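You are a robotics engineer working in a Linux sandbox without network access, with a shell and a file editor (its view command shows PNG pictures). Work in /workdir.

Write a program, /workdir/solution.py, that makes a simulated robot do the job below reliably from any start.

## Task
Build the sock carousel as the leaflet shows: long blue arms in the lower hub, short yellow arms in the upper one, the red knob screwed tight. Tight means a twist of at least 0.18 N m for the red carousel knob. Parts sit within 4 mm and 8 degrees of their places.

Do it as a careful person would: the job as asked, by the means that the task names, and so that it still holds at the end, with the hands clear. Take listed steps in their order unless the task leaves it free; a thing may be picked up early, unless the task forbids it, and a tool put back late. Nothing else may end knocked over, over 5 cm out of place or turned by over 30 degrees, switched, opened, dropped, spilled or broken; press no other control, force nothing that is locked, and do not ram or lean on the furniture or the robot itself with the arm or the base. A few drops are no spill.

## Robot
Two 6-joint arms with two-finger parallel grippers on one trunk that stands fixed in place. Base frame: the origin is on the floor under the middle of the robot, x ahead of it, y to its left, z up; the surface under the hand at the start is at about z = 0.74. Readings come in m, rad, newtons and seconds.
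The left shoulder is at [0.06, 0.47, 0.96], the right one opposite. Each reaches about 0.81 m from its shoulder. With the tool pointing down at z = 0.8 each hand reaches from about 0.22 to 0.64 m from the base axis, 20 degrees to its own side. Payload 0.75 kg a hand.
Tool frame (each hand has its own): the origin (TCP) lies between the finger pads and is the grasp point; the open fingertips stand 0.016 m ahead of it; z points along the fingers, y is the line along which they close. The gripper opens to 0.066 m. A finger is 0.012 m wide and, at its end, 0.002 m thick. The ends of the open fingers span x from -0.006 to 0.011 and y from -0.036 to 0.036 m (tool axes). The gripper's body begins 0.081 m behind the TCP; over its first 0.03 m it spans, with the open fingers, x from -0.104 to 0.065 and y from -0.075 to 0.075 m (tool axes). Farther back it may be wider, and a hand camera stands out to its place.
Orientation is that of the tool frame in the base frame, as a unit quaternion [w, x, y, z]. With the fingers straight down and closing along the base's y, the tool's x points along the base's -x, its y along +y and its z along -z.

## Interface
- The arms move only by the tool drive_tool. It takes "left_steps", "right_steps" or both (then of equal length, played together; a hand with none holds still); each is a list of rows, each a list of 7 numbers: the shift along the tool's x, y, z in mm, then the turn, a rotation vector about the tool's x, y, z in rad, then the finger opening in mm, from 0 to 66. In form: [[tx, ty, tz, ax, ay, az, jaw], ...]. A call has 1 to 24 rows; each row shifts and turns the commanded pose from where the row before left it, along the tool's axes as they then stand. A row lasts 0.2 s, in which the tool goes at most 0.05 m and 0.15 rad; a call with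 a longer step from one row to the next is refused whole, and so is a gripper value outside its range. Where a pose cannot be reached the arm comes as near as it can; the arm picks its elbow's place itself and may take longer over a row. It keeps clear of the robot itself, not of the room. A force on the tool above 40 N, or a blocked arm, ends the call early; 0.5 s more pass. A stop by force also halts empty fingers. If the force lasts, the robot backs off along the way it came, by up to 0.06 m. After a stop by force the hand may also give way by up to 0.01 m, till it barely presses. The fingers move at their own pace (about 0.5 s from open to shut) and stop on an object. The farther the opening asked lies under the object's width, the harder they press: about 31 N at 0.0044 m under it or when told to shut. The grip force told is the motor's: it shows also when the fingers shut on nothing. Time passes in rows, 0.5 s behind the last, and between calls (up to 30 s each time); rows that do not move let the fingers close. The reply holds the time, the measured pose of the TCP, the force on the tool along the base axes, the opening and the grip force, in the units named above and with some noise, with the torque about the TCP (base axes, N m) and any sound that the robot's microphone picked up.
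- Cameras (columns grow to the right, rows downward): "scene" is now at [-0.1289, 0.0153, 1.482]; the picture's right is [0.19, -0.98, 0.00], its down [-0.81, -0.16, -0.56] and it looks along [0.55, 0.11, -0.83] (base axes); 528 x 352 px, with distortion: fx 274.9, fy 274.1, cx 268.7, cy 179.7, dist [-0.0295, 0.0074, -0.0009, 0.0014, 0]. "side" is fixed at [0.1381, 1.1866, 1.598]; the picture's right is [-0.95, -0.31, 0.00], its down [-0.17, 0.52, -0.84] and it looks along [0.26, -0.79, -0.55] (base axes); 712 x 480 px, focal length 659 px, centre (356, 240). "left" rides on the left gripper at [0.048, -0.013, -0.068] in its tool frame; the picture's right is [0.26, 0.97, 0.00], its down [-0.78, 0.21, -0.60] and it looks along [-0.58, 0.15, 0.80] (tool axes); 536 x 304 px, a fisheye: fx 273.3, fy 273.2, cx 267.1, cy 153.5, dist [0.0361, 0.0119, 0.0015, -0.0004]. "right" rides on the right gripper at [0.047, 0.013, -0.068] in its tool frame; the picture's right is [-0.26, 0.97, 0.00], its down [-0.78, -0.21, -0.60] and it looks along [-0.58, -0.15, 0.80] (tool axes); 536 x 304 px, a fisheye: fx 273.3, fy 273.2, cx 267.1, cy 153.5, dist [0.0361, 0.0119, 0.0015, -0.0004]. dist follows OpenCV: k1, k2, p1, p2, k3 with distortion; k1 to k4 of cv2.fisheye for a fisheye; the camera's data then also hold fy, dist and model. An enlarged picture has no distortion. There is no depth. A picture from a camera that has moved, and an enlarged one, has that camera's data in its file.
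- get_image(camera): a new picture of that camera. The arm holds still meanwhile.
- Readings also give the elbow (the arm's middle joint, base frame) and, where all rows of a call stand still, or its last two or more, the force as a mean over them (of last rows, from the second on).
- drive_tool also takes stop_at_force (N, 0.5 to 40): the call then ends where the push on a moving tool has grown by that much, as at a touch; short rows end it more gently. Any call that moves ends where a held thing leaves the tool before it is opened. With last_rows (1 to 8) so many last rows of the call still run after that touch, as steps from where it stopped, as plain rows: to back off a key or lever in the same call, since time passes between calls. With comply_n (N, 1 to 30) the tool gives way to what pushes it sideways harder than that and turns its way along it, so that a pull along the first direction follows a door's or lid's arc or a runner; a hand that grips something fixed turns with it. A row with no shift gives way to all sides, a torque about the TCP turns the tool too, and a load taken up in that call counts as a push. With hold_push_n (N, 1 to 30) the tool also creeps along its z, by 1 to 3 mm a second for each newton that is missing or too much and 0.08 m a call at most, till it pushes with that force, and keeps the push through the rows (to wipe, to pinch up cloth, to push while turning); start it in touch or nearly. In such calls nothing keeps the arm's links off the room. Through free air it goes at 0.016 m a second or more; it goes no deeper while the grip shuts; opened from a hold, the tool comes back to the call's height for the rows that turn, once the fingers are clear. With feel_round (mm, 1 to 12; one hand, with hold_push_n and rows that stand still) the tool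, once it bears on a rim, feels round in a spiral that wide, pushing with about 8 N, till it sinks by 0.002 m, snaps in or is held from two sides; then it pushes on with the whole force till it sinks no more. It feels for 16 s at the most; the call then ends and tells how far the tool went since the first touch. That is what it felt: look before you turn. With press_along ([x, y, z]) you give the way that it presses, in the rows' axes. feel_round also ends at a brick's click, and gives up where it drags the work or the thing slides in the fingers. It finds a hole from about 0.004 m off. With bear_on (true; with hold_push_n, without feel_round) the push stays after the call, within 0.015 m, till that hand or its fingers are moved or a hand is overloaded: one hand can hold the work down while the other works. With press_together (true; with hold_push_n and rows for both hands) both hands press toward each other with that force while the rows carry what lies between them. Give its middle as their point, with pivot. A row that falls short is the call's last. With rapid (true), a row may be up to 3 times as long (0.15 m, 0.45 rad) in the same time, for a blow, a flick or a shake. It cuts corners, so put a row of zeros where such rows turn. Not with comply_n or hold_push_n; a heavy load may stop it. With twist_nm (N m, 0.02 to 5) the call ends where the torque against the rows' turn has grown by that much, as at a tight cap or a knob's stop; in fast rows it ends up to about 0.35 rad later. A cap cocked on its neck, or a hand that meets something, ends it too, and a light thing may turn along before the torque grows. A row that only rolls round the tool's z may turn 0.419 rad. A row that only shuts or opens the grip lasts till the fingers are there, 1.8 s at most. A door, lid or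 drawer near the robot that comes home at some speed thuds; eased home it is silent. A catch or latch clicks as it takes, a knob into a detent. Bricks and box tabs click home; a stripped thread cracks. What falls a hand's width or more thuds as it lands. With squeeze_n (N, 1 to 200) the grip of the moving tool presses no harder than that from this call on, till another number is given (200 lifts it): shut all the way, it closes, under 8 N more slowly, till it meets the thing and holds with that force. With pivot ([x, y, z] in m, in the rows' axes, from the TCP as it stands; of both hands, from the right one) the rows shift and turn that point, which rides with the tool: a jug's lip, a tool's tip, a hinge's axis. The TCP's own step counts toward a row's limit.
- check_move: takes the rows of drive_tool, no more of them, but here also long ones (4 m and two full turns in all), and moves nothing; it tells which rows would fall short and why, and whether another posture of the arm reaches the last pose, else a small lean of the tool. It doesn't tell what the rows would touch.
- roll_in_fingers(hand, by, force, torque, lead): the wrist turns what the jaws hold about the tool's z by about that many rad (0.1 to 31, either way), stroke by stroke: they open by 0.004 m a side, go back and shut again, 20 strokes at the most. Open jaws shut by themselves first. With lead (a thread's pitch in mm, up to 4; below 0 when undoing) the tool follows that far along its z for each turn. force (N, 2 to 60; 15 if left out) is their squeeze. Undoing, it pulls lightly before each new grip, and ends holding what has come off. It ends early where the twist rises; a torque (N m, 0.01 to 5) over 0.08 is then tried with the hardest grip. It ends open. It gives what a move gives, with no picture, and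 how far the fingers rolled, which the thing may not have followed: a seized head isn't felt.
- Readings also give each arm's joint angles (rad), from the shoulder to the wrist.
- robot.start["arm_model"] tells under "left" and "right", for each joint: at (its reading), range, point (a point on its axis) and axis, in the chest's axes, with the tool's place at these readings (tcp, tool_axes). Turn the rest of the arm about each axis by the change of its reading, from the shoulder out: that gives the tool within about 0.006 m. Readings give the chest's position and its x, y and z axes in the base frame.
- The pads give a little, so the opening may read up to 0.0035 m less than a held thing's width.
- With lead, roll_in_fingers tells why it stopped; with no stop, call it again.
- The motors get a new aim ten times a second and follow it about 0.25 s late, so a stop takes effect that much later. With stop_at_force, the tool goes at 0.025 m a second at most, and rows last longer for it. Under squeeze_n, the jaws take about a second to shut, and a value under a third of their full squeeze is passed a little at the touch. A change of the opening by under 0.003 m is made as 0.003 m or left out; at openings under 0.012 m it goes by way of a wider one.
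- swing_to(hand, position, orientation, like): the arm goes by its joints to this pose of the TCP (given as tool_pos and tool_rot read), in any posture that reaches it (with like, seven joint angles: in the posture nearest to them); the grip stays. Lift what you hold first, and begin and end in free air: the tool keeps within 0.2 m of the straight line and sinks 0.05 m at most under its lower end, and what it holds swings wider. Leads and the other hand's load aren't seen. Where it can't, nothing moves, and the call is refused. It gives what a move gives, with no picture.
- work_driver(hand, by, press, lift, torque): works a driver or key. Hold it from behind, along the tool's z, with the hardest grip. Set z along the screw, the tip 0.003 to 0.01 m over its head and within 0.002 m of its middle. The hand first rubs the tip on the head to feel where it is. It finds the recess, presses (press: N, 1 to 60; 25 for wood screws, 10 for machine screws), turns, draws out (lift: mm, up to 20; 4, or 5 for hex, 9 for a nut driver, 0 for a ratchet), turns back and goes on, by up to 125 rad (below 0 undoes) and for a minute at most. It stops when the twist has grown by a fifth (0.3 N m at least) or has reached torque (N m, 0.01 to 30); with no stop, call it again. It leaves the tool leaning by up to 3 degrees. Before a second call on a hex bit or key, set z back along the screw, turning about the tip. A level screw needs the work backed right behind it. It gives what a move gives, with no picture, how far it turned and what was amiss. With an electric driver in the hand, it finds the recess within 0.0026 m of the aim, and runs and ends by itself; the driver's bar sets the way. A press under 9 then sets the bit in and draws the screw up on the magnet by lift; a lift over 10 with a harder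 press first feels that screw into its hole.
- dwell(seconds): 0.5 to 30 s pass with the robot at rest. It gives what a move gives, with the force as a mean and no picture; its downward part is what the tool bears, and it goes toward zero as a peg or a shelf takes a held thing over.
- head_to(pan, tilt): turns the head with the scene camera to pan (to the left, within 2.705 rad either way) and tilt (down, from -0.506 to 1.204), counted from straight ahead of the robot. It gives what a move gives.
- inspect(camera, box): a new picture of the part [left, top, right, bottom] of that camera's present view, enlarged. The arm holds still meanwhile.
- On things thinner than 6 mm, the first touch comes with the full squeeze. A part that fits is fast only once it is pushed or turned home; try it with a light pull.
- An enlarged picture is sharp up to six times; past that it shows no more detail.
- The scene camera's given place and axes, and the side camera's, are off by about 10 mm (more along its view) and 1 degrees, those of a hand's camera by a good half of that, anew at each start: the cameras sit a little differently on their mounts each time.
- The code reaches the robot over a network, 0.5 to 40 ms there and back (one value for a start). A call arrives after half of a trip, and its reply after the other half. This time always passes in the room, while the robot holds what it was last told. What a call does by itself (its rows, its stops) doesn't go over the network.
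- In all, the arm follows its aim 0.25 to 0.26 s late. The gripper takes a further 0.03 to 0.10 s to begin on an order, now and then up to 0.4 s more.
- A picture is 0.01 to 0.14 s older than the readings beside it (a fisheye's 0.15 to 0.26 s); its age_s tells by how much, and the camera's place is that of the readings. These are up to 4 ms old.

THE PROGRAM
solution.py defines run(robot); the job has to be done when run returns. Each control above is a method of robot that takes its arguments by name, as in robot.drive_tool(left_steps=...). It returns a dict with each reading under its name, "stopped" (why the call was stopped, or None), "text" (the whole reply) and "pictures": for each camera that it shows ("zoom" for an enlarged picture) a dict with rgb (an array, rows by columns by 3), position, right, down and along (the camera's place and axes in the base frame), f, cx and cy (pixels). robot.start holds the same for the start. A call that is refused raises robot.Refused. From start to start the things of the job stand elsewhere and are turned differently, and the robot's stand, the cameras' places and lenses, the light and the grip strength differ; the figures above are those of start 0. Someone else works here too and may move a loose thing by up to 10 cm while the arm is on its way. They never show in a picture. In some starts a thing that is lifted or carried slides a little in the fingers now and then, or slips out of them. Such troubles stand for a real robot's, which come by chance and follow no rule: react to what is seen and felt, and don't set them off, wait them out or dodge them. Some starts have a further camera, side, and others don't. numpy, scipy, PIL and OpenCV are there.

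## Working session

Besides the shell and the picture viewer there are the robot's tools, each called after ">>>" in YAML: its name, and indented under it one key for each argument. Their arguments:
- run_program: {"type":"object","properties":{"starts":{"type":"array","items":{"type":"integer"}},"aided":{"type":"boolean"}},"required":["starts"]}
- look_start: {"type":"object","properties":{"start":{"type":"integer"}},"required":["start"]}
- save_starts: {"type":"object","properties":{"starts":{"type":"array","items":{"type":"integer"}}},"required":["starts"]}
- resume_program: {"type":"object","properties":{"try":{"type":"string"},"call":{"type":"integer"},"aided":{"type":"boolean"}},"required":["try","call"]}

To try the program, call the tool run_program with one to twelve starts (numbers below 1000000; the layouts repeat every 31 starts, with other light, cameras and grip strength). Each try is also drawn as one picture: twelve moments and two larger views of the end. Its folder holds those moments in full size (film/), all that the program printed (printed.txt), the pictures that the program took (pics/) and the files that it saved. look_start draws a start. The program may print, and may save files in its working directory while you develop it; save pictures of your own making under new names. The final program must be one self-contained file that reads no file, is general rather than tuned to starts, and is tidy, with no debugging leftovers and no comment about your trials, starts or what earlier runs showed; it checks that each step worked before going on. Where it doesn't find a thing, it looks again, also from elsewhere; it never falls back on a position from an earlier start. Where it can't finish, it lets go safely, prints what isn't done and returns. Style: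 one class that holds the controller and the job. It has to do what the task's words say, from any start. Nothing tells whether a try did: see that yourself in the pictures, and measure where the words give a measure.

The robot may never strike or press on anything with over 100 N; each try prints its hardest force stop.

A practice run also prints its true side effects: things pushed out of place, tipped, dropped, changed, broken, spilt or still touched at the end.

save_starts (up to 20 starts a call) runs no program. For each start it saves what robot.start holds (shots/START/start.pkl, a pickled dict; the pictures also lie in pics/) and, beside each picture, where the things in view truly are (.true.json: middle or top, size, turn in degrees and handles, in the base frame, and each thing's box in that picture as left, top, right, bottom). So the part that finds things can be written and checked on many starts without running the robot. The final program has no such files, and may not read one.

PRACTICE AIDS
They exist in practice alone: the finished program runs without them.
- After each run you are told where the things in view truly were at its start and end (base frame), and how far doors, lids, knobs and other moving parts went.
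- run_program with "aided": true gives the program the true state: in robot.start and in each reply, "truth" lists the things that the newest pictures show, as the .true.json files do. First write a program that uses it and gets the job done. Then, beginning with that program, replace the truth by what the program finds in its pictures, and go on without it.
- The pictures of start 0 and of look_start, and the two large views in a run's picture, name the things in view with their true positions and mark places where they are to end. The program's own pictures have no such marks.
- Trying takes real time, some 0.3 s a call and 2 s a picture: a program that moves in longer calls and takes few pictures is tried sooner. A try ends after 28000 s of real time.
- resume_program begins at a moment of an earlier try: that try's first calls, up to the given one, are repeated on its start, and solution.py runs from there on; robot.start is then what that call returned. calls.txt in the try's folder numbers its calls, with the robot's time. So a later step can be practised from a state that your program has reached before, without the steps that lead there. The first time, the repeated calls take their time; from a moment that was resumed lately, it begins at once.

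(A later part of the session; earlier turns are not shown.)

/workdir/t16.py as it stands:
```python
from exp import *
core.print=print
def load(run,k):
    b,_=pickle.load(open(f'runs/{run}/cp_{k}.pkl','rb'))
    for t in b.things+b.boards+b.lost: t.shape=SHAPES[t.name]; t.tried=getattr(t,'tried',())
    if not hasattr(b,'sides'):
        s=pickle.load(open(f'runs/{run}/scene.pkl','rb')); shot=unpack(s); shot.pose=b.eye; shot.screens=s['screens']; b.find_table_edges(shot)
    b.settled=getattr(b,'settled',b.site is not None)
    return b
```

```bash
cd /workdir && cat exp.py dev.py stub.sh dry.py && sed -n 2440,2691p core.py
```

```text
"dev: logging subclass"
from dev import *
import tru
from t10 import report
import builtins,resource
core.print=lambda *a: log('PRINT',*a,[f.name for f in traceback.extract_tb(sys.exc_info()[2]) if f.filename.endswith('core.py')][1:] if sys.exc_info()[0] else '')
core.ATTEMPTS=5
D=[1,1,1,57.3,57.3,57.3]
class Dev(CarouselBuilder):
    n=0
    def snap(self,*a,**k):
        s=super().snap(*a,**k); Dev.n+=1; s.n=Dev.n; return s
    def overview(self,*a,**k):
        s=super().overview(*a,**k); Dev.n+=1; s.n=Dev.n; return s
    def save(self,things,shots,tag):
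        for s in shots: cv2.imwrite(f'{s.n:03d}_{tag}.jpg'.replace(' ',''),draw(things,s))
    def locate(self,thing,shots,*a,**k):
        p=thing.pose; m=super().locate(thing,shots,*a,**k); shots=[shots]; log(' locate',shots[0].n,thing.shape.kind,'%.2f %d'%(m,thing.score),thing.pose[:3,3],gap(p,thing.pose)*D); self.save([thing],shots,thing.shape.kind); return m
    def swing(self,hand,q):
        try: super().swing(hand,q)
        except self.robot.Refused:
            o=self.other(hand); log(' refused',hand.name,hand.q.round(),'->',q.round(),forward(hand,q)[:3,3].round(),'room %.0f'%self.room(hand,q,self.arm_points(o)),'other',o.q.round()); raise
    def creep(self,hand,point,target,*a):
        e=target-carry(hand.pose,point); a0=forward(hand,hand.aim)[:3,3]; m=super().creep(hand,point,target,*a); log('  creep',e.round(1),'cmd',(forward(hand,hand.aim)[:3,3]-a0).round(1),'->',m.round(1),'F',self.reply[hand.name+'_contact_force'],'ex %.1f'%norm(self.excess(hand))); return m
    def leaves_room(self,hand,task):
        r=super().leaves_room(hand,task); r or log('NOROOM',hand.name); return r
    def bottom_out(self,hand,thing,grasp):
        p=hand.pose; super().bottom_out(hand,thing,grasp); grasp.deeper.any() and log(' deeper',(hand.pose-p)[:3,3].round(1))
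    def sink(self,hand,tip,steps,*a,**k):
        z=hand.pose[2,3]; c=self.robot.n; r=super().sink(hand,tip,steps,*a,**k); log(' sink',r,'%.1f of %.1f'%(z-hand.pose[2,3],sum(steps)),'extra calls',self.robot.n-c-len(steps)); return r
    def glide(self,hand,goal,*a,**k):
        r=super().glide(hand,goal,*a,**k); log('  glide',hand.name,goal[:3,3].round(),'miss',(goal[:3,3]-hand.pose[:3,3]).round(1),np.degrees(gap(hand.pose,goal)[3:]).round(1),'q',hand.q.round(0),'F',self.reply[hand.name+'_contact_force'],'w %.1f'%hand.width); return r
    def set_jaw(self,hand,*a):
        p=hand.pose; super().set_jaw(hand,*a)
        if a[0]==0 or len(a)>1: log('  jaw',hand.name,a,'%.1f'%hand.width,self.reply[hand.name+'_grasp_force'],(hand.pose[:3,3]-p[:3,3]).round(1))
    def spy_fit(self,f,*a,**k):
        old=core.fit; seen=[]
        def g(things,d,shots,*b): r=old(things,d,shots,*b); seen.append((things,shots)); return r
        core.fit=g
        try: return f(*a,**k),seen[-1]
        finally: core.fit=old
    def observe(self,hand,task,shots,steady=False):
        p,w=hand.held.pose,task.work.pose; c=[s.pose for s in shots]
        pickle.dump(dict(shots=[pack(s)|dict(rgb=cv2.imencode('.jpg',s.rgb.clip(0,255).astype(np.uint8),[1,96])[1],doubt=s.doubt,screens=[(a,k,t) for a,k,t in s.screens if len(k.corners)<17]) for s in shots],part=(hand.held.name,p),work=(task.work.name,w),arms=[(a.name,a.pose) for a in task.work.arms.values()],pivots=self.pivots(hand),steady=steady),open(f'obs_{shots[-1].n:03d}.pkl','wb'))
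        r,((part,work,*arms),_)=self.spy_fit(super().observe,hand,task,shots,steady); self.save([part,work,*arms],shots,'obs')
        log(' observe',[s.n for s in shots],r,'%.2f %.2f'%(part.match,work.match),np.array([s.match for s in shots]),'part',(gap(p,part.pose)*D).round(1),'work',(work.pose[:3,3]-w[:3,3]).round(1),np.degrees(gap(w,work.pose)[3:]).round(1),'cam',*[(s.pose-a)[:3,3].round(1) for s,a in zip(shots,c)],'sep %.0f'%angle(shots[0].pose[:3,3]-w[:3,3]-(238*UP if task.work is self.foot else 0),shots[-1].pose[:3,3]-w[:3,3]-(238*UP if task.work is self.foot else 0)),'tip',(carry(inv(task.goal()),carry(part.pose,task.tip))-task.tip).round(1)); return r
    def height_of(self,part,task,shot):
        c=shot.pose; r,(pair,_)=self.spy_fit(super().height_of,part,task,shot); self.save(pair,[shot],'conf'); log(' height',shot.n,part.name,r and round(r,1),np.array([t.match for t in pair]),'cam',(shot.pose-c)[:3,3].round(1)); return r
    def confirm(self,part):
        r=super().confirm(part); log('confirm',part.name,r); return r
    def refit(self,hand,thing,tilt):
        p=thing.pose; old=self.snap; keep=[]
        def sn(*a,**k): keep.append(old(*a,**k)); return keep[-1]
        self.snap=sn
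        try: super().refit(hand,thing,tilt)
        finally: del self.snap
        self.save([thing],keep,'grip'); log(' grip',keep[0].n,(gap(p,thing.pose)*D).round(1))
    def roll(self,hand,*a,**k):
        r=super().roll(hand,*a,**k); R=self.reply; n=hand.name; log(' roll',a,'q6 %.1f'%hand.q[5],hand.pose[:3,3].round(1),'F',R[n+'_contact_force'],'T',R[n+'_wrist_torque'],'w %.1f'%hand.width); return r
    def press_home(self,arm): p=arm.proud; super().press_home(arm); log('PRESS %.1f -> %.1f'%(p,arm.proud))
    def put_down(self,hand): t=hand.held; super().put_down(hand); log('PUT',t.name,t.pose[:3,3].round(),'tilt %.0f'%angle(t.pose[:3,2],UP))
    def choose_site(self): s=super().choose_site(); log('site',self.foot.pose[:3,3].round(),s.round(),[int(norm((s-h.shoulder)[:2])) for h in self.hands]); return s
    def plan_fetch(self,thing,later):
        t=time.process_time(); p=super().plan_fetch(thing,later); log('plan',thing.name,thing.pose[:3,3].round(),p and (p.hand.name,p.last.name,p.grasp.style[:4],p.final.style[:4],'room %.1f cost %.0f'%(p.room,p.cost),p.q.round()),'%.1fs'%(time.process_time()-t)); return p
    def enter(self,hand,task):
        log('enter',hand.name,hand.held.name,' '.join('%s=%s'%(k,np.round(v)) for k,v in vars(task.way).items())); return super().enter(hand,task)
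    def meeting(self,g,*a):
        t=time.process_time(); q=super().meeting(g,*a); log('meeting',q.round(),forward(g,q)[:3,3].round(),'%.1fs'%(time.process_time()-t)); return q
    def interpret(self,hand,shots):
        t=time.process_time(); super().interpret(hand,shots); self.save(self.things+self.boards,shots,'survey'); pickle.dump([pack(s)|dict(screens=s.screens) for s in shots],open(f'survey_{hand.name}.pkl','wb')); log('survey',[s.size for s in shots],[int(s.f) for s in shots],'%.0fs'%(time.process_time()-t))
    def first_look(self):
        s=super().first_look(); pickle.dump(pack(s)|dict(screens=s.screens),open('scene.pkl','wb')); log('rough',self.front,report(self,start_no())); return s
    def calibrate_all(self,shot):
        e=self.eye; super().calibrate_all(shot); log('eye',gap(e,self.eye)*D,self.front); log('cal',[(h.offset,gap(h.nominal,h.mount)[:3]) for h in self.hands],np.array([s.miss for s in self.sightings]))
    def prepare(self):
        super().prepare(); log('fine',report(self,start_no(),False),np.array([x.match for x in self.boards]))
    def search(self,name,shots,region):
        t=super().search(name,shots,region)
        if region.sum()<2000 or self.lost:
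            self.save([t],shots,'exam'); log(' examine',shots[0].n,name,'%.2f'%t.match,t.pose[:3,3].round(1),'hd %.0f tilt %.0f'%(heading(t.pose[:3,0]),angle(t.pose[:3,2],UP)))
        return t
    def turn_hub(self,hub,turn):
        p=hub.pose; log('turn',turn); super().turn_hub(hub,turn); log(' turned %.1f'%heading((inv(p)@hub.pose)[:3,0]))
    def find_turn(self,hand,hub):
        old=core.fit; t=time.process_time()
        def f(things,d,shots,*a):
            r=old(things,d,shots,*a); self.save(things,shots,'turn'); log(' find_turn',shots[0].n,np.array([x.match for x in things]),np.array([heading(x.pose[:3,0])%72 for x in things]).round(1)); return r
        core.fit=f
        try: super().find_turn(hand,hub)
        finally: core.fit=old
    def checkpoint(self,tag):
        r=self.robot; rep=self.reply; tr=self.troubles; tasks=[(t,t.task) for t in self.things+self.lost]; self.robot=self.reply=self.troubles=None
        for t,_ in tasks: t.task=None
        pickle.dump((self,Dev.n),open(f'cp_{tag}.pkl','wb')); self.robot=r; self.reply=rep; self.troubles=tr
        for t,k in tasks: t.task=k
        log('CHECKPOINT',tag,'call',r.n,'t',rep['time'],'real %.0f cpu %.0f mem %d'%(time.time()-r.t0,time.process_time(),resource.getrusage(0).ru_maxrss//1024))
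def start_no(): return int(os.getcwd().split('start')[-1].split('_')[0])
def resume(robot,run,tag):
    b,Dev.n=pickle.load(open(f'/workdir/runs/{run}/cp_{tag}.pkl','rb')); r=Spy(robot); now=robot.start; r.start=pickle.load(open(f'/workdir/runs/{run}/start.pkl','rb')); pickle.dump(r.start,open('start.pkl','wb')); b.robot=r; b.troubles=(RuntimeError,r.Refused); b.note(now)
    for t in b.things+b.boards+b.lost: t.shape=SHAPES[t.name]
    return b
def go(robot,run=None,tag=None,last=99):
    try:
        if run: b=resume(robot,run,tag)
        else: b=Dev(Spy(robot)); pickle.dump(robot.start,open('start.pkl','wb'))
        for k,step in enumerate(b.steps()):
            if run and k<=tag: continue
            if k>last: break
            log('STEP',k,step[0]); b.persist(*step[1:]); b.checkpoint(k)
        if last==99: b.stand_clear()
        log('DONE')
        return b
    except Exception: log('FAILED',traceback.format_exc())
"dev wrapper: logging, picture saving"
import sys,time,pickle,os,traceback; sys.path.insert(0,'/workdir')
from core import *
import core
np.set_printoptions(precision=2,suppress=True,linewidth=170)
_f=None
def log(*a):
    global _f
    if _f is None: _f=open('log.txt','a')
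    print(*a,file=_f,flush=True)
class Spy:
    def __init__(s,robot): s._r=robot; s.start=robot.start; s.Refused=robot.Refused; s.n=0; s.truth={}; s.real=0; s.t0=time.time(); s.keep(robot.start); s.last_pic=None
    def keep(s,r):
        if r.get('truth') : s.last_truth=r['truth']
    def __getattr__(s,name):
        f=getattr(s._r,name)
        def call(**k):
            t=time.time(); s.n+=1
            try: r=f(**k)
            except Exception as e: log(' refused',name,str(e)[:150]); raise
            s.real+=time.time()-t; s.keep(r)
            if name=='inspect': s.last_pic=r['pictures']['zoom']
            if r.get('stopped'): log('STOP',name,r['stopped'])
            txt=[l for l in r['text'].split('\n') if not l.startswith(('time','left_','right_','chest','head pan','zoom','truth')) and 'joints allow' not in l]
            if txt and name!='inspect' and name!='get_image': log('TEXT',s.n,name,' | '.join(txt)[:400])
            return r
        return call
def draw(things,shot,im=None,col=(0,255,0)):
    if im is None: im=shot.rgb[...,::-1].clip(0,255).astype(np.uint8).copy()
    for t in things:
        e=outline(t,shot,[o for o in things if o is not t],4)
        for u in pixels(shot,carry(t.pose,e.points)): cv2.circle(im,tuple(np.round(u).astype(int)),0,col,-1)
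    return im
def pack(shot): return dict(rgb=shot.rgb.clip(0,255).astype(np.uint8),f=shot.f,centre=shot.centre,pose=shot.pose,hand=getattr(getattr(shot,'hand',None),'name',None),read=getattr(shot,'read',None))
def unpack(d):
    s=shot_from(dict(rgb=d['rgb'],f=d['f'],cx=d['centre'][0]+.5,cy=d['centre'][1]+.5),d['pose']); s.name=d['hand']; s.read=d['read']; return s
NAMES={'carousel foot':'foot','white carousel post':'post','blue hub':'blue hub','yellow hub':'yellow hub','long blue peg arm':'blue arm','short yellow peg arm':'yellow arm','white flanged spool':'spool','teal hub cover':'cover'}
def from_truth(ts):
    out=[]
    for t in ts:
        if t['name'] not in NAMES: continue
        n=NAMES[t['name']]; S=SHAPES[n]
        out.append(Record(name=n,shape=S,truth=t,pose=at(*np.array(t['centre'])*1000)@rz(t['yaw'])@(rx(t['tilt']) if t['tilt']>45 else np.eye(4))@at(*-S.middle)))
    return out
#!/bin/sh
printf "import sys; sys.path.insert(0,'/workdir')\nfrom exp import *\ndef run(robot): %s\n" "$1" > /workdir/solution.py
cd /tmp && python3 -c "import runpy; runpy.run_path('/workdir/solution.py')['run']" && cat /workdir/solution.py
"kinematic dry run of the whole job from a surveyed state"
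from t16 import *
import exp,dev,resource
out=[]
def say(*a): out.append(' '.join(str(x) for x in a)); V and print(*a,flush=True)
V=os.environ.get('V')
core.print=lambda *a: say('PRINT',*a,[f.name for f in traceback.extract_tb(sys.exc_info()[2]) if f.filename.endswith('core.py')][1:] if sys.exc_info()[0] else '')
class Refused(Exception): pass
class Dry(CarouselBuilder):
    swings=0
    def put(self,hand,q): hand.read=q-hand.offset; hand.aim=q; self.update(hand)
    def swing(self,hand,q): self.put(hand,q); self.swings+=1
    def follow(self,hand,path,free=True): self.put(hand,path[-1])
    def shift(self,hand,v,pitch=4):
        o=postures(hand,at(*v)@hand.pose)
        if not o: raise RuntimeError('shift out of reach')
        self.put(hand,min(o,key=lambda q:np.abs(q-hand.q).max()))
    def creep(self,hand,point,target,pitch=4): self.shift(hand,target-carry(hand.pose,point)); return np.zeros(3)
    def set_jaw(self,hand,o,squeeze=200): hand.jaw=o; hand.width=o or getattr(self,'w',0); self.w=0
    def take(self,thing,plan,*a):
        g=plan.grasp; V and say('  take',thing.name,plan.hand.name,g.style[:4],'extra',g.cost,'room %.1f cost %.0f'%(plan.room,plan.cost),plan.q.round())
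        if g.cost>5: say('awk',thing.name,g.style[:3],g.cost)
        self.gw=g.width-1; super().take(thing,plan,*a)
        if os.environ.get('P') and thing.name!='foot':
            h=plan.hand; r=self.random.normal; h.grip=at(r()*1.3,0,r()*1.3)@ry(r()*2)@h.grip; self.update(h)
    def meeting(self,g,t,later,margin=10):
        if margin<10: say('margin',margin)
        return super().meeting(g,t,later,margin)
    def leaves_room(self,h,task):
        r=super().leaves_room(h,task); r or say('NOROOM',h.held.name); return r
    def approach(self,hand,tool,via): r=super().approach(hand,tool,via); self.w=self.gw; return r
    def relax(self,hand): pass
    def excess(self,hand): return np.zeros(3)
    def rest(self): pass
    def glance(self,*a): pass
    def measure_grip(self,*a): pass
    def find_foot(self,*a): pass
    def find_board(self,*a): pass
    def snap(self,hand,*a): return Record(pose=hand.pose@hand.mount,screens=[])
    def overview(self,*a): return Record(pose=self.eye,screens=[])
    def search(self,name,shots,region): return Record(match=1,pose=self.ex.pose)
    def examine(self,t): self.ex=t; return super().examine(t)
    def observe(self,*a): return True
    def height_of(self,part,task,shot): part.pose=task.place(); return 5 if part.shape.kind=='arm' and not part.fitted and len(task.base.arms) in (1,4) else 0
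    def find_turn(self,hand,hub): self.set_jaw(hand,66)
    def turn_hub(self,hub,turn): say('turn%s%.0f'%(hub.name[0],turn)); super().turn_hub(hub,turn)
    def hand_over(self,g,t,later):
        say('HO',g.held.name); look=self.look; self.look=lambda *a,**k: look(*a,**k) and None
        try: super().hand_over(g,t,later)
        finally: del self.look
    def sink(self,h,tip,steps,*a,**k): return super().sink(h,tip,steps,*a,**k) if len(steps)!=7 or steps[0]!=5 else super().sink(h,tip,[12],*a,**k) and False
    def put_down(self,hand): t=hand.held; super().put_down(hand); say('PUT',t.name,t.pose[:3,3].round())
    def refit(self,*a): pass
    def grip_knob(self,h,*a): self.gw=self.w=28; sj=self.set_jaw; self.set_jaw=lambda h,o: (setattr(self,'w',28),sj(h,o)); super().grip_knob(h,*a); del self.set_jaw
    def roll(self,h,*a,**k): self.reply={h.name+'_wrist_torque':[0,0,1]}; return bool(k)
    def choose_site(self): s=super().choose_site(); say('site',self.foot.pose[:2,3].round(),s[:2].round(),'edge %.0f'%(s[0]-self.front[0]),[int(norm((s-h.shoulder)[:2])) for h in self.hands]); return s
    def checkpoint(self,f):
        for t in self.things: t.task=None
        pickle.dump((self,0),open(f,'wb'))
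def dry(run,tag):
    b=load(run,tag); b.__class__=Dry; b.robot=Record(Refused=Refused); b.sag=0; b.troubles=(RuntimeError,); b.site=getattr(b,'site',None); [setattr(t,'proud',0) for t in b.things]; out.clear(); t0=time.process_time(); T=[]
    try:
        for k,step in enumerate(b.steps()):
            if k<=(0 if tag=="new" else int(tag)-(int(tag)>0 and int(run[:3])<28)): continue
            t=time.process_time(); V and say('STEP',k); b.persist(*step[1:]); T.append(round(time.process_time()-t))
    except Exception as e: say('FAILED at',k,e if isinstance(e,RuntimeError) else traceback.format_exc()); b.checkpoint(f'runs/{run}/cp_dry.pkl')
    print(run,'%.0fs %dMB'%(time.process_time()-t0,resource.getrusage(0).ru_maxrss//1024),T,'swings',b.swings,'' if V else '; '.join(out),flush=True)
if __name__=='__main__':
    for r in sys.argv[1:]: r,_,tag=r.partition(':'); dry(r,tag or 'new')
                break
        else:
            raise RuntimeError("the hub cannot be turned")
        stroke = min(filter(None, strokes), key=lambda stroke: stroke.cost)
        hand = stroke.hand
        self.park(self.other(hand))
        self.set_jaw(hand, 0)
        self.travel(hand, stroke.path[0])
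        self.glide(hand, forward(hand, stroke.path[1]))
        self.follow(hand, stroke.path[2:-1], False)
        self.follow(hand, stroke.path[-3:-2], False)
        self.glide(hand, at(z=35) @ hand.pose)
        hub.pose = hub.pose @ rz(turn)
        self.restack(hub)
        self.find_turn(hand, hub)

    def bring_slot(self, hand, grip, hub):
        """Turns a hub till a free slot stands where a hand with this grip can fill it."""
        for _ in range(3):
            turn = self.way_in(hand, grip, hub, True).turn
            if turn:
                self.turn_hub(hub, turn)

    def find_turn(self, hand, hub):
        """Measures how a hub is turned, by its arms."""
        self.open(hand)
        arms, points = list(hub.arms.values()), carry(hub.pose, ring(hub.arms[min(hub.arms)].shape.end, 28, 8))
        home = heading(hand.shoulder - hub.pose[:3, 3])
        shots = [self.look(hand, points, 270, home, 55, 20), self.overview(points, 20)]
        shots, first, best = [shot for shot in shots if shot], hub.pose, (-np.inf, hub.pose)
        for shot in shots:
            shot.doubt = (3, 0.2)
        for turn in range(-180, 180, 2):
            hub.pose = first @ rz(turn)
            self.restack(hub)
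            score = sum(sum(slide(thing, [shot], grid(6, 3), 4) for thing in (hub, *arms)).max() for shot in shots)
            best = max(best, (score - abs(turn) / 1000, hub.pose), key=lambda option: option[0])
        hub.pose = best[1]
        self.restack(hub)
        fit([hub, *arms], [spread(2, (1, 1, 3))] * (len(arms) + 1), shots, (16, 12, 8, 5, 3, 2))
        turns = [heading((inv(slot_pose(hub.pose, k)) @ arm.pose)[:3, 0]) for k, arm in hub.arms.items()]
        hub.pose = placed(hub.pose @ rz(np.mean(turns)), first[:3, 3])
        self.restack(hub)

    def buried(self, part):
        """Whether another loose part lies over a part."""
        own = carry(part.pose, part.shape.points)
        tree = cKDTree(own[:, :2])
        for other in self.things:
            if other is not part and not other.fitted:
                points = carry(other.pose, other.shape.points)
                apart, nearest = tree.query(points[:, :2])
                if (apart < 4).any() and np.mean((points[:, 2] - own[nearest, 2])[apart < 4]) > 0:
                    return True
        return False

    def urgency(self, part):
        """Sorts loose parts: those on top of others and near the rod come first, then the upright ones."""
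        apart = norm((carry(part.pose, part.shape.middle) - self.site)[:2])
        return (1000 * self.buried(part) - 300 * (apart < 220) + 100 * (part.pose[2, 2] < 0.7) + min(apart, 400)
                + 20 * self.daring * self.random.random())

    def add_arm(self, name, count):
        """Puts one more arm into a hub, unless it has so many, and sees that all are down in their slots."""
        hub, costs = self.thing(name), {}

        def later(hand, grasp):
            key = hand.name, grasp.style, hub.pose.tobytes()
            if key not in costs:
                upright = abs(grasp.across[1]) > 0.9 and grasp.grip[2, 2] < 0 and not grasp.deeper.any()
                cost = self.way_in(hand, grasp.grip, hub, True).cost if upright else np.inf
                costs[key] = cost + 0.3 * grasp.middle[0]
            return costs[key]

        if len(hub.arms) < count:
            arms = [thing for thing in self.things if thing.name == hub.name.replace("hub", "arm") and not thing.fitted]
            arms.sort(key=self.urgency)
            arm = next(filter(self.plan_take, arms), arms[0])
            self.insert(self.fetch(arm, later, lambda plan: self.bring_slot(plan.last, plan.final.grip, hub)), hub)
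        for arm in hub.arms.values():
            for _ in range(2):
                if arm.proud > 2.6:
                    self.press_home(arm)
            if arm.proud > 3.5 + self.daring / 5:
                raise RuntimeError("a %s does not go down" % arm.name)

    def insert(self, hand, hub):
        """Puts the arm in a hand into a free slot."""
        arm = hand.held
        if self.way_in(hand, hand.grip, hub, False).cost == np.inf:
            self.bring_slot(hand, hand.grip, hub)
        way = self.way_in(hand, hand.grip, hub, False)
        if way.cost == np.inf:
            raise RuntimeError("no free slot is within reach")

        def start(above):
            self.sink(hand, task.tip, [above + 2, 4], False, carry(task.goal(), task.tip))
            depth = self.depth(hand, task)
            for enough, wiggle in (TENON - 2, False), (12, True):
                if 1 < depth < enough:
                    if wiggle:
                        self.relax(hand)
                    count = int((TENON + 2 - depth) / 5) + 1
                    out = arm.pose[:3, 0] * (1, 1, 0)
                    in_line = hub.pose[:3, 3] + out * ((carry(arm.pose, task.tip) - hub.pose[:3, 3]) @ out)
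                    self.sink(hand, task.tip, [(TENON + 2 - depth) / count] * count, wiggle, in_line)
                    depth = self.depth(hand, task)
            return depth > 10

        home = heading(self.other(hand).shoulder - hub.pose[:3, 3])
        watched = np.vstack([block((-6, 6), (-4, 4), (-20, -10, 10)), (70, 0, 5)])
        task = Record(
            hand=hand, way=way, work=hub, base=hub, tip=-TENON * UP, start=start, rise=25, leeway=14,
            side=np.sign(wrap(way.heading - home, 180)) or 1,
            goal=lambda: slot_pose(hub.pose, way.slot) @ at(0.6, 0, TENON), place=lambda: slot_pose(hub.pose, way.slot),
            points=lambda: np.vstack([carry(hub.pose, hub.shape.key[::4]), carry(arm.pose, watched)]))
        self.enter(hand, task)
        self.relax(hand)
        self.leave_in_place(hand)

    def press_home(self, arm):
        """Presses an arm that stands proud into its slot, with the shut fingers' lowest edge over its tenon."""
        spot, options = carry(arm.pose, (5, 0, 9.5)), []
        for hand in self.hands:
            cloud = self.obstacles(hand, [arm], self.park_posture(self.other(hand)))
            for turn, lean, (roll, edge) in itertools.product(range(-75, 76, 25), (25, 40, 55), ((0, 9), (180, -4))):
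                tool = at(*spot) @ rz(heading(-arm.pose[:3, 0]) + turn) @ ry(180 - lean) @ rz(roll) @ at(-edge, 0, -16)
                low, high = self.fine(hand, tool), self.fine(hand, at(z=30) @ tool)
                if all(q is not None and self.clearance(hand, q, cloud, 0) > 2 for q in (low, high)):
                    cost = strain(low) + abs(turn) / 5 + lean / 4 + 15 * (hand is not arm.task.hand)
                    options.append((cost + self.daring * self.random.random(), hand, high, np.array([edge, 0, 16.0])))
        if not options:
            raise RuntimeError("the %s cannot be pressed" % arm.name)
        _, hand, high, tip = min(options, key=lambda option: option[0])
        self.set_jaw(hand, 0)
        self.travel(hand, high)
        for height in 12, 6, 3:
            self.creep(hand, tip, spot + height * UP)
        self.creep(hand, tip, spot - (arm.proud + 4) * UP, 2)
        self.glide(hand, forward(hand, high))
        if not self.confirm(arm):
            arm.proud = 0

    def line_up(self):
        """Turns the yellow arms over the blue ones."""
        lower, upper = self.thing("blue hub"), self.thing("yellow hub")
        for _ in range(5):
            self.park(self.right)
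            for hub in lower, upper:
                self.find_turn(self.left, hub)
            turn = wrap(heading(lower.pose[:3, 0]) - heading(upper.pose[:3, 0]), 72)
            if abs(turn) < 2.5:
                return
            self.turn_hub(upper, turn)

    # ------------------------------------------------------------------------ the job

    def empty_hands(self):
        """Gets both hands empty, open and parked."""
        self.sag = 0
        for hand in self.hands:
            self.swing(hand, hand.q)
        for hand in self.hands:
            shared = hand.held and hand.held in (self.foot, self.other(hand).held)
            if shared or not hand.held and self.room(hand, hand.q, self.obstacles(hand)) < 10:
                self.let_go(hand)
        for hand in self.hands:
            if hand.held:
                if hand.held.task:
                    self.lift_clear(hand)
                hand.held.task = None
                self.put_down(hand)
        for hand in self.hands:
            self.park(hand)
            self.open(hand)

    def recover(self):
        """Tidies up after a setback, and finds what was lost or has moved."""
        self.empty_hands()
        if self.foot and self.foot.fitted:
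            self.find_foot(7)
            for board in self.boards:
                self.find_board(board)
            for hub in self.stack():
                if hub.arms:
                    self.find_turn(self.left, hub)
        while self.lost:
            self.find_again(self.lost[0])
        if self.site is not None:
            self.set_foot()

    def persist(self, step, *arguments):
        """Does a step; after a setback it tidies up and tries again, each time with more varied choices."""
        for attempt in range(ATTEMPTS):
            self.daring = 5 * attempt
            try:
                if attempt:
                    self.recover()
                return step(*arguments)
            except self.troubles as trouble:
                print("Setback: %s." % trouble)
        raise RuntimeError("too many setbacks")

    def prepare(self):
        """Calibrates the hands and cameras, and finds all things."""
        for hand in self.hands:
            self.swing(hand, hand.q)
        for hand in self.hands:
            self.park(hand)
        self.calibrate_all(self.first_look())
        for hand in self.hands:
            self.survey(hand)
            self.park(hand)
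        self.foot.fitted = True

    def steps(self):
        """The job's steps in the leaflet's order: what each is called, its method and its arguments."""
        yield "finding the parts", self.prepare
        yield "setting the foot", self.set_foot
        for name in "post", "blue hub", "spool", "yellow hub":
            yield "the " + name, self.add_round, name
            for count in range(1, 6) if name.endswith("hub") else ():
                yield "arm %d of the %s" % (count, name), self.add_arm, name, count
        yield "the cover", self.add_round, "cover"
        yield "setting the knob on the rod", self.set_knob
        yield "lining the arms up", self.line_up
        yield "screwing the knob on", self.run_knob_down
        yield "tightening the knob", self.tighten_knob

    def stand_clear(self):
        """Sets down what the hands hold, and takes them away."""
        for attempt in range(3):
            self.daring = 10 * attempt
            try:
                return self.empty_hands()
            except self.troubles as trouble:
                print("Setback: %s." % trouble)

    def build(self):
        """Does the job, or tells what is left of it, and ends with the hands clear."""
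        steps = list(self.steps())
        try:
            while steps:
                self.persist(*steps[0][1:])
                steps.pop(0)
        except self.troubles:
            print("Not done: %s." % ", ".join(step[0] for step in steps))
        self.stand_clear()


def run(robot):
    CarouselBuilder(robot).build()
```

```bash
cd /workdir && sed -n 1595,1960p core.py
```

```text
    def sweep(self, hand, q, goal, cloud, jaw):
        """The least room along a straight move, and the posture at its end."""
        path = self.line(hand, q, goal, 10)
        if path is None:
            return -np.inf, q
        return min(self.clearance(hand, step, cloud, jaw, None, 8) for step in path), path[-1]

    def way_to(self, hand, q, cloud, jaw):
        """The best straight approach to a posture: its room (endless if it is no bottleneck) and where it begins."""
        tool, enough, best = forward(hand, q), self.clearance(hand, q, cloud, jaw, None, 5) - 1, (-np.inf, None)
        for back in at(z=42) @ tool, tool @ at(z=-50), at(z=35) @ tool @ at(z=-30), tool @ at(z=-75):
            room, above = self.sweep(hand, q, back, cloud, jaw)
            if room > best[0] and above[4] * np.sign(q[4]) > 8 and self.clearance(hand, above, cloud, jaw, None, 8) > 6:
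                if room > enough:
                    return np.inf, above
                best = room, above
        return best

    def reach_for(self, hand, thing, grasp, cloud):
        """How to get to a grasp and lift the thing: the room there is, the opening and the posture before it."""
        tool = thing.pose @ grasp.tool
        q, least = inverse(hand, tool, 6), max(0.3 - self.daring / 7, -1.5)
        if q is None or abs(q[4]) < 8 or self.clearance(hand, q, cloud, grasp.width + 5, None, 8) < least:
            return None
        own, near = carry(thing.pose, thing.shape.points), carry(inv(tool), cloud)
        for jaw in sorted({min(66, grasp.width + spare) for spare in grasp.spares}, reverse=True):
            room = room_round(shutting(jaw, grasp.width), near, self.clearance(hand, q, cloud, jaw, None, 8))
            if room < least or self.clearance(hand, q, own, jaw, None, 8) < least + 0.2:
                continue
            if not self.other(hand).held and self.sweep(hand, q, at(z=45) @ tool, cloud, grasp.width)[0] < least:
                return None
            way, above = self.way_to(hand, q, np.vstack([cloud, own]), jaw)
            if way > least:
                room = min(room, way)
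                cost = 60 / (max(room, 0) + 1) - 60 / 9 - 20 * min(room, 0) + 25 * (jaw < min(66, grasp.width + 13))
                return Record(hand=hand, grasp=grasp, room=room, jaw=jaw, above=above, q=q, cost=cost)
        return None

    def choose_grasp(self, hand, thing, later):
        """The best way to take a thing, given what each grasp will cost later; None if there is none."""
        other, choice = self.other(hand), grasps(thing.name)
        cloud = self.obstacles(hand, [thing], other.q if other.held else self.park_posture(other))
        tools = thing.pose @ np.array([grasp.tool for grasp in choice])
        ends = (tools @ np.c_[LOW_CORNERS, np.ones(len(LOW_CORNERS))].T).transpose(0, 2, 1)[..., :3].reshape(-1, 3)
        clear = (ends[:, 2] > self.floor(ends)).reshape(len(choice), -1).all(1)
        options = []
        for k in np.flatnonzero(clear & (norm(tools[:, :3, 3] - hand.shoulder, axis=1) < 800)):
            q = inverse(hand, tools[k], 6)
            if q is not None:
                cost = choice[k].cost + later(hand, choice[k]) + strain(q) / 2 + max(48 - q[2], 0)
                cost += 45 * thing.tried.count(choice[k].family)
                options.append((cost + self.daring * self.random.random(), choice[k]))
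        best, least = None, np.inf
        for cost, grasp in sorted(options, key=lambda option: option[0]):
            if cost >= least:
                break
            plan = self.reach_for(hand, thing, grasp, cloud)
            if plan and cost + plan.cost < least:
                plan.cost += cost
                best, least = plan, plan.cost
        return best

    def approach(self, hand, tool, via):
        """Brings the empty hand from a place before a pose to it; gives how far it stays off."""
        tip, back = np.array([0.0, 0, 10]), unit(via - tool[:3, 3])
        self.glide(hand, at(*back * 22) @ tool)

        def error(rest):
            return worth_mending(hand, carry(tool, tip) + back * rest - carry(hand.pose, tip))

        for rest in 17, 8, 0:
            for again in range(2 if rest else 4):
                self.creep(hand, tip, carry(hand.pose, tip) + error(rest - bool(again)))
                blocked = (error(rest) + self.excess(hand)) @ back < -10
                if blocked or norm(error(rest)) < 1.5:
                    break
            if blocked or norm(error(rest)) > 6:
                break
        return norm(error(0))

    def glance(self, hand, thing, span=13):
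        """Looks whether a thing is within a span of where the hand is about to take it, and refines its pose."""
        shot = self.snap(hand, carry(thing.pose, thing.shape.key), span + 5)
        shot.screens += screens_of([other for other in self.things + self.boards if other is not thing])
        shot.doubt, seen = (0.2, 0.05), Record(shape=thing.shape, pose=thing.pose)
        if self.locate(seen, shot, span, doubt=((2, 2, 0.03), (0.03, 0.03, 1))) > 0.5:
            self.set_pose(thing, seen.pose)
        elif seen.score < -8 and seen.match < 0.45 - self.daring / 25 and thing is not self.foot:
            raise RuntimeError("the %s is no longer in its place" % thing.name)

    def set_pose(self, thing, pose):
        thing.pose = pose
        for hand in self.hands:
            if hand.held is thing:
                hand.grip = inv(hand.pose) @ pose

    def bottom_out(self, hand, thing, grasp):
        """Lets fingertips that would hold by little sink on, as far as what the thing lies on allows."""
        deeper, tip = thing.pose[:3, :3] @ grasp.deeper, np.array([0.0, 0, 16])
        others = np.vstack([carry(other.pose, other.shape.points) for other in self.things if other is not thing])
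        room = room_round(hand_bodies(grasp.width), carry(inv(at(*deeper) @ hand.pose), others), 8)
        if room > 0 and norm(self.excess(hand)) < 4:
            self.creep(hand, tip, carry(hand.pose, tip) + deeper)
        excess = self.excess(hand)
        if norm(excess) > 4:
            self.shift(hand, 2.5 * unit(excess) - excess)

    def take(self, thing, plan, squeeze=200):
        """Closes a hand on a thing."""
        hand = plan.hand
        self.set_jaw(hand, max(plan.jaw, 40))
        self.travel(hand, plan.above)
        if self.other(hand).held is not thing:
            self.glance(hand, thing)
        elif thing.shape.kind != "arm":
            self.refit(hand, thing, 0.5)
        hand.jaw = plan.jaw
        tool = thing.pose @ plan.grasp.tool
        if self.approach(hand, tool, tool[:3, 3] + (forward(hand, plan.above) - forward(hand, plan.q))[:3, 3]) < 4:
            if plan.grasp.deeper.any():
                self.bottom_out(hand, thing, plan.grasp)
            self.set_jaw(hand, 0, squeeze)
            if abs(hand.width - plan.grasp.width + 1.2) < 3:
                hand.held, hand.grip = thing, gripped(inv(hand.pose) @ thing.pose, plan.grasp)
                hand.span, hand.grasp = hand.width, plan.grasp
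                return
            self.set_jaw(hand, plan.jaw)
        self.glide(hand, forward(hand, plan.above))
        raise RuntimeError("the %s was missed" % thing.name)

    def pivots(self, hand):
        """The poses that a held thing takes if it turns between the pads, and the doubt that the pads leave."""
        grip = gripped(hand.grip, hand.grasp)
        pads = at(2, 0, 8)
        turns = 0, -3, 3, -6, 6, -10, 10, -15, 15, -21, 21
        poses = [hand.pose @ pads @ ry(turn) @ inv(pads) @ grip for turn in turns]
        return poses, spread((2, 0.03, 2), (0.1, 3, 0.1), inv(pads) @ grip)

    def refit(self, hand, thing, tilt):
        """Measures a round part that is between the fingers, with the doubt about its tilt in degrees."""
        shot = self.snap(hand, carry(thing.pose, thing.shape.key))
        shot.doubt, seen = (0.05, 0.02), Record(shape=thing.shape, pose=thing.pose)
        seen.pose = best_move(seen, [shot], across(shot, seen, 10))
        fit([seen], [spread(2, tilt)], [shot], (24, 18, 12, 8, 5, 3, 2))
        if seen.match > 0.5:
            self.set_pose(thing, seen.pose)

    def measure_grip(self, hand):
        """Looks how a round part lies in the fingers; an arm shows too little of itself for that."""
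        if hand.held.shape.kind != "arm":
            self.refit(hand, hand.held, 2)

    def relax(self, hand):
        """Takes the strain out of an arm whose hand is held by something."""
        self.shift(hand, forward(hand, self.lead(hand, hand.q, 0))[:3, 3] - forward(hand, hand.aim)[:3, 3])

    def let_go(self, hand, spare=11):
        """Opens the hand and takes it away."""
        hand.held = None
        self.set_jaw(hand, min(66, hand.width + spare))
        self.withdraw(hand)

    def withdraw(self, hand):
        """Takes the open hand away from a thing by the way that has most room."""
        cloud, tool = self.obstacles(hand), hand.pose
        level = unit(tool[:3, 2] * (1, 1, 0))
        goals = [tool @ at(z=-50), at(z=45) @ tool, at(z=25) @ tool @ at(z=-35), at(*(15 * UP - 50 * level)) @ tool,
                 tool @ at(z=-25), at(z=25) @ tool]
        ways = [self.sweep(hand, hand.q, goal, cloud, hand.jaw) for goal in goals]
        rooms = [min(room, 5) + self.clearance(hand, end, cloud, 0, None, 15) / 5 - 0.1 * k
                 for k, (room, end) in enumerate(ways)]
        self.glide(hand, goals[int(np.argmax(rooms))])

    def free_spots(self, hand, thing):
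        """Poses in which a thing would rest freely on the table or a board, the best first."""
        spots = block(self.front[0] + np.arange(50, 330, 20), np.arange(-540, 541, 20), (0,))
        reach = norm((spots - hand.shoulder)[:, :2], axis=1)
        merits = (np.minimum(self.off_way(spots), 280) + np.minimum(spots[:, 0] - self.front[0], 110) / 2
                  - np.abs(reach - 400) / 4)
        spots, merits = spots[reach < 600], merits[reach < 600]
        taken = self.obstacles(hand, other=self.park_posture(self.other(hand)))
        tree, found = cKDTree(taken[(taken[:, 2] > TABLE + BOARD_TOP + 7) & (taken[:, 2] < TABLE + 250), :2]), []
        for (attitude, cost), bearing in itertools.product(attitudes(thing.shape, hand.grip), range(0, 360, 30)):
            rest = rz(bearing) @ attitude
            points = (spots[:, None] + carry(rest, thing.shape.key[::3]) * (1.1, 1.1, 1)).reshape(-1, 3)
            room = tree.query(points[:, :2], distance_upper_bound=45)[0].reshape(len(spots), -1).min(1)
            levels = (self.floor(points) + 100 * ~self.on_table(points, 30)).reshape(len(spots), -1)
            found += [(merits[k] + min(room[k], 45) - cost, at(*spots[k, :2], levels[k, 0]) @ rest)
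                      for k in np.flatnonzero((room > 10) & (np.ptp(levels, axis=1) == 0) & (levels[:, 0] < STAND_TOP))]
        return [pose for _, pose in sorted(found, key=lambda option: -option[0])]

    def put_down(self, hand):
        """Sets what a hand holds on a free spot."""
        thing, cloud = hand.held, self.obstacles(hand, other=self.park_posture(self.other(hand)))
        for pose in self.free_spots(hand, thing)[::1 + self.daring // 5]:
            q = self.fine(hand, at(z=4) @ pose @ inv(hand.grip))
            easy = q is not None and strain(q) < 20 + self.daring
            if easy and self.clearance(hand, q, cloud, hand.width, None, 8) > 0.5:
                room, above = self.sweep(hand, q, at(z=46) @ forward(hand, q), cloud, min(66, hand.width + 11))
                if room > 2:
                    self.travel(hand, above)
                    self.glide(hand, at(z=8) @ forward(hand, q))
                    self.sink(hand, thing.shape.middle, [5, 4, 3, 3, 3, 3, 4], False)
                    self.relax(hand)
                    return self.let_go(hand)
        raise RuntimeError("no place to put the %s down" % thing.name)

    # ------------------------------------------------------------------------ fetching

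    def takeovers(self, grip, width, wanted, margin=10):
        """Those of the wanted grasps, with their costs, that leave room for a hand which holds the thing."""
        points = carry(inv(grip), hand_points(min(66, width + 11)))
        return ((cost, grasp) for cost, grasp in wanted
                if room_round(hand_bodies(min(66, grasp.width + 20)), carry(grasp.grip, points), 12) > margin)

    def wanted(self, hand, thing, later):
        """The plain grasps that suit what a hand is to do later, the best first."""
        costs = [(later(hand, grasp), grasp) for grasp in grasps(thing.name) if not grasp.cost]
        return sorted((option for option in costs if option[0] < np.inf), key=lambda option: option[0])

    def nearest_first(self, thing):
        return sorted(self.hands, key=lambda hand: norm(hand.shoulder - carry(thing.pose, thing.shape.middle)))

    def plan_take(self, thing, later=lambda hand, grasp: 0):
        """How the nearer hand, or else the other one, takes a thing; None if neither can."""
        points = carry(thing.pose, thing.shape.points)
        self.sag = np.clip(self.sag + (points[:, 2] - self.floor(points)).min(), -5, 0)
        return next(filter(None, (self.choose_grasp(hand, thing, later) for hand in self.nearest_first(thing))), None)

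    def plan_fetch(self, thing, later):
        """Which hand takes a thing and how, and which one has it in the end and how; None if there is no way."""
        plan = self.plan_take(thing, later)
        if plan:
            return Record(**vars(plan), last=plan.hand, final=plan.grasp)
        wanted = functools.cache(lambda hand: self.wanted(self.other(hand), thing, later))
        found = {}

        def takeover(hand, grasp):
            if (hand, grasp.style) not in found:
                options = self.takeovers(grasp.grip, grasp.width, wanted(hand)[:150])
                found[hand, grasp.style] = next(options, (np.inf, None))
            return found[hand, grasp.style]

        plan = self.plan_take(thing, lambda hand, grasp: takeover(hand, grasp)[0])
        return plan and Record(**vars(plan), last=self.other(plan.hand), final=takeover(plan.hand, plan.grasp)[1])

    def pick_up(self, thing, plan):
        """Takes a thing as planned and lifts it; gives the hand that holds it."""
        if plan is None:
            raise RuntimeError("the %s cannot be taken" % thing.name)
        thing.tried += (plan.grasp.family,)
        self.take(thing, plan)
        self.glide(plan.hand, at(z=45) @ plan.hand.pose, free=False)
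        thing.tried, self.sag = (), 0
        self.measure_grip(plan.hand)
        return plan.hand

    def fetch(self, thing, later, first=lambda plan: None):
        """Picks a loose part up, after what its plan needs first; gives the hand that then holds it as later suits."""
        for _ in range(2):
            self.examine_or_miss(thing)
            plan = self.plan_fetch(thing, later)
            if plan and (plan.room > 4 or plan.grasp.family not in thing.tried):
                first(plan)
                self.pick_up(thing, plan)
                if plan.last is not plan.hand:
                    self.hand_over(plan.hand, plan.last, later)
                return plan.last
            self.move_aside(thing)
        raise RuntimeError("the %s cannot be taken the right way" % thing.name)

    def move_aside(self, thing):
        """Takes a part in any way and sets it on a free spot; if it lies under the arms, it turns these away first."""
        plan, middle = self.plan_take(thing), carry(thing.pose, thing.shape.middle)
        for hub in self.stack():
            if plan is None and hub.arms and norm((middle - hub.pose[:3, 3])[:2]) < 250:
                self.find_turn(self.left, hub)
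                turn = wrap(heading(middle - hub.pose[:3, 3]) + 36 - heading(hub.pose[:3, 0]), 72)
                if abs(turn) > 6:
                    self.turn_hub(hub, turn)
                plan = self.plan_take(thing)
        self.put_down(self.pick_up(thing, plan))

    def examine_or_miss(self, thing):
        if not self.examine(thing):
            self.miss(thing, "is not where it was")

    def meeting(self, giver, taker, later, margin=10):
        """The posture in which a hand best offers its part to the other one, with a margin between them if it can."""
        thing, options = giver.held, []
        wanted = self.takeovers(giver.grip, giver.width, self.wanted(taker, thing, later), margin)
        wanted = list(itertools.islice(wanted, 10))
        places = block(self.front[0] + np.array([70, 140]), (-150, -60, 60, 170), (930, 1040, 1120))
        for place, bearing, lean, roll in itertools.product(places, (-15, 20, 55, 90), (35, 65, 95), range(0, 360, 30)):
            tool = at(*place) @ rz(-bearing * giver.side) @ ry(180 - lean) @ rz(roll)
            q = inverse(giver, tool, 10)
            for cost, grasp in wanted if q is not None else ():
                other = self.fine(taker, tool @ giver.grip @ grasp.tool)
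                if other is not None:
                    cost += strain(other) + strain(q) / 2 + place[2] / 20 + self.daring * self.random.random()
                    options.append((cost, q, other, grasp))
        clouds = {hand: self.obstacles(hand, [thing], self.park_posture(self.other(hand))) for hand in self.hands}
        free = ((q, grasp) for _, q, other, grasp in sorted(options, key=lambda option: option[0])
                if self.room(giver, q, clouds[giver]) > 30 and self.room(taker, other, clouds[taker]) > 20)
        best = 0, None
        for q, grasp in itertools.islice(free, 120):
            offered = Record(shape=thing.shape, pose=forward(giver, q) @ giver.grip)
            plan = self.reach_for(taker, offered, grasp, self.obstacles(taker, [thing], q))
            if plan and plan.room > best[0] + 0.5:
                best = plan.room, q
            if best[0] > 7:
                break
        if best[1] is None and margin < 7:
            raise RuntimeError("the %s cannot be handed over" % thing.name)
        return self.meeting(giver, taker, later, margin - 2.5) if best[1] is None else best[1]

    def hand_over(self, giver, taker, later):
        """Passes a part from one hand to the other one, which grips it as later suits."""
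        thing = giver.held
        self.travel(giver, self.meeting(giver, taker, later))
        self.measure_grip(giver)
        home = heading(taker.shoulder - thing.pose[:3, 3])
        shot = self.look(taker, carry(thing.pose, thing.shape.key), 190, home, 25, 20, screens=self.screens(giver))
        seen = Record(shape=thing.shape, pose=thing.pose)
        if shot:
            poses, doubt = self.pivots(giver)
            believed, shot.doubt = shot.pose, (2, 0.1)
            register([seen], [[pose] for pose in poses], [shot])
            fit([seen], [doubt], [shot], (10, 7, 5, 3, 2))
            if seen.match > 0.5:
                self.set_pose(thing, believed @ inv(shot.pose) @ seen.pose)
        plan = self.choose_grasp(taker, thing, lambda hand, grasp: later(hand, grasp) + 10 * grasp.cost)
        if plan is None:
            raise RuntimeError("the %s cannot be taken over" % thing.name)
        self.take(thing, plan)
        self.let_go(giver, 16)
        self.measure_grip(taker)
        self.park(giver)

    # ------------------------------------------------------------------------ fitting a part

    def stack(self):
        """The foot and the round parts that are on its rod, from below."""
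        return [self.thing(name) for name in SEATS if any(thing.name == name and thing.fitted for thing in self.things)]

    def core(self):
        return np.vstack([carry(part.pose, part.shape.points) for part in self.stack()])

    def restack(self, work):
        """Makes all that is built follow one of its parts."""
        base = work.pose[:3, 3] - (SEATS[work.name] + work.proud) * UP
        for part in self.stack():
            part.pose = placed(part.pose, base + (SEATS[part.name] + part.proud) * UP)
            for k, arm in part.arms.items():
                arm.pose = at(z=arm.proud) @ slot_pose(part.pose, k)

    def built(self, *but):
        """What is built so far, as screens that hide things from the cameras."""
        return screens_of([thing for thing in self.things if thing.fitted and thing not in but])

    def watch(self, hand, task, side, unlike):
        """Takes the other hand's camera to where it sees a task from a new side, out of the working hand's way."""
        viewer = self.other(hand)
        bearing = heading(viewer.shoulder - task.work.pose[:3, 3]) + 35 * side + self.daring * self.random.normal()
        self.open(viewer)
```

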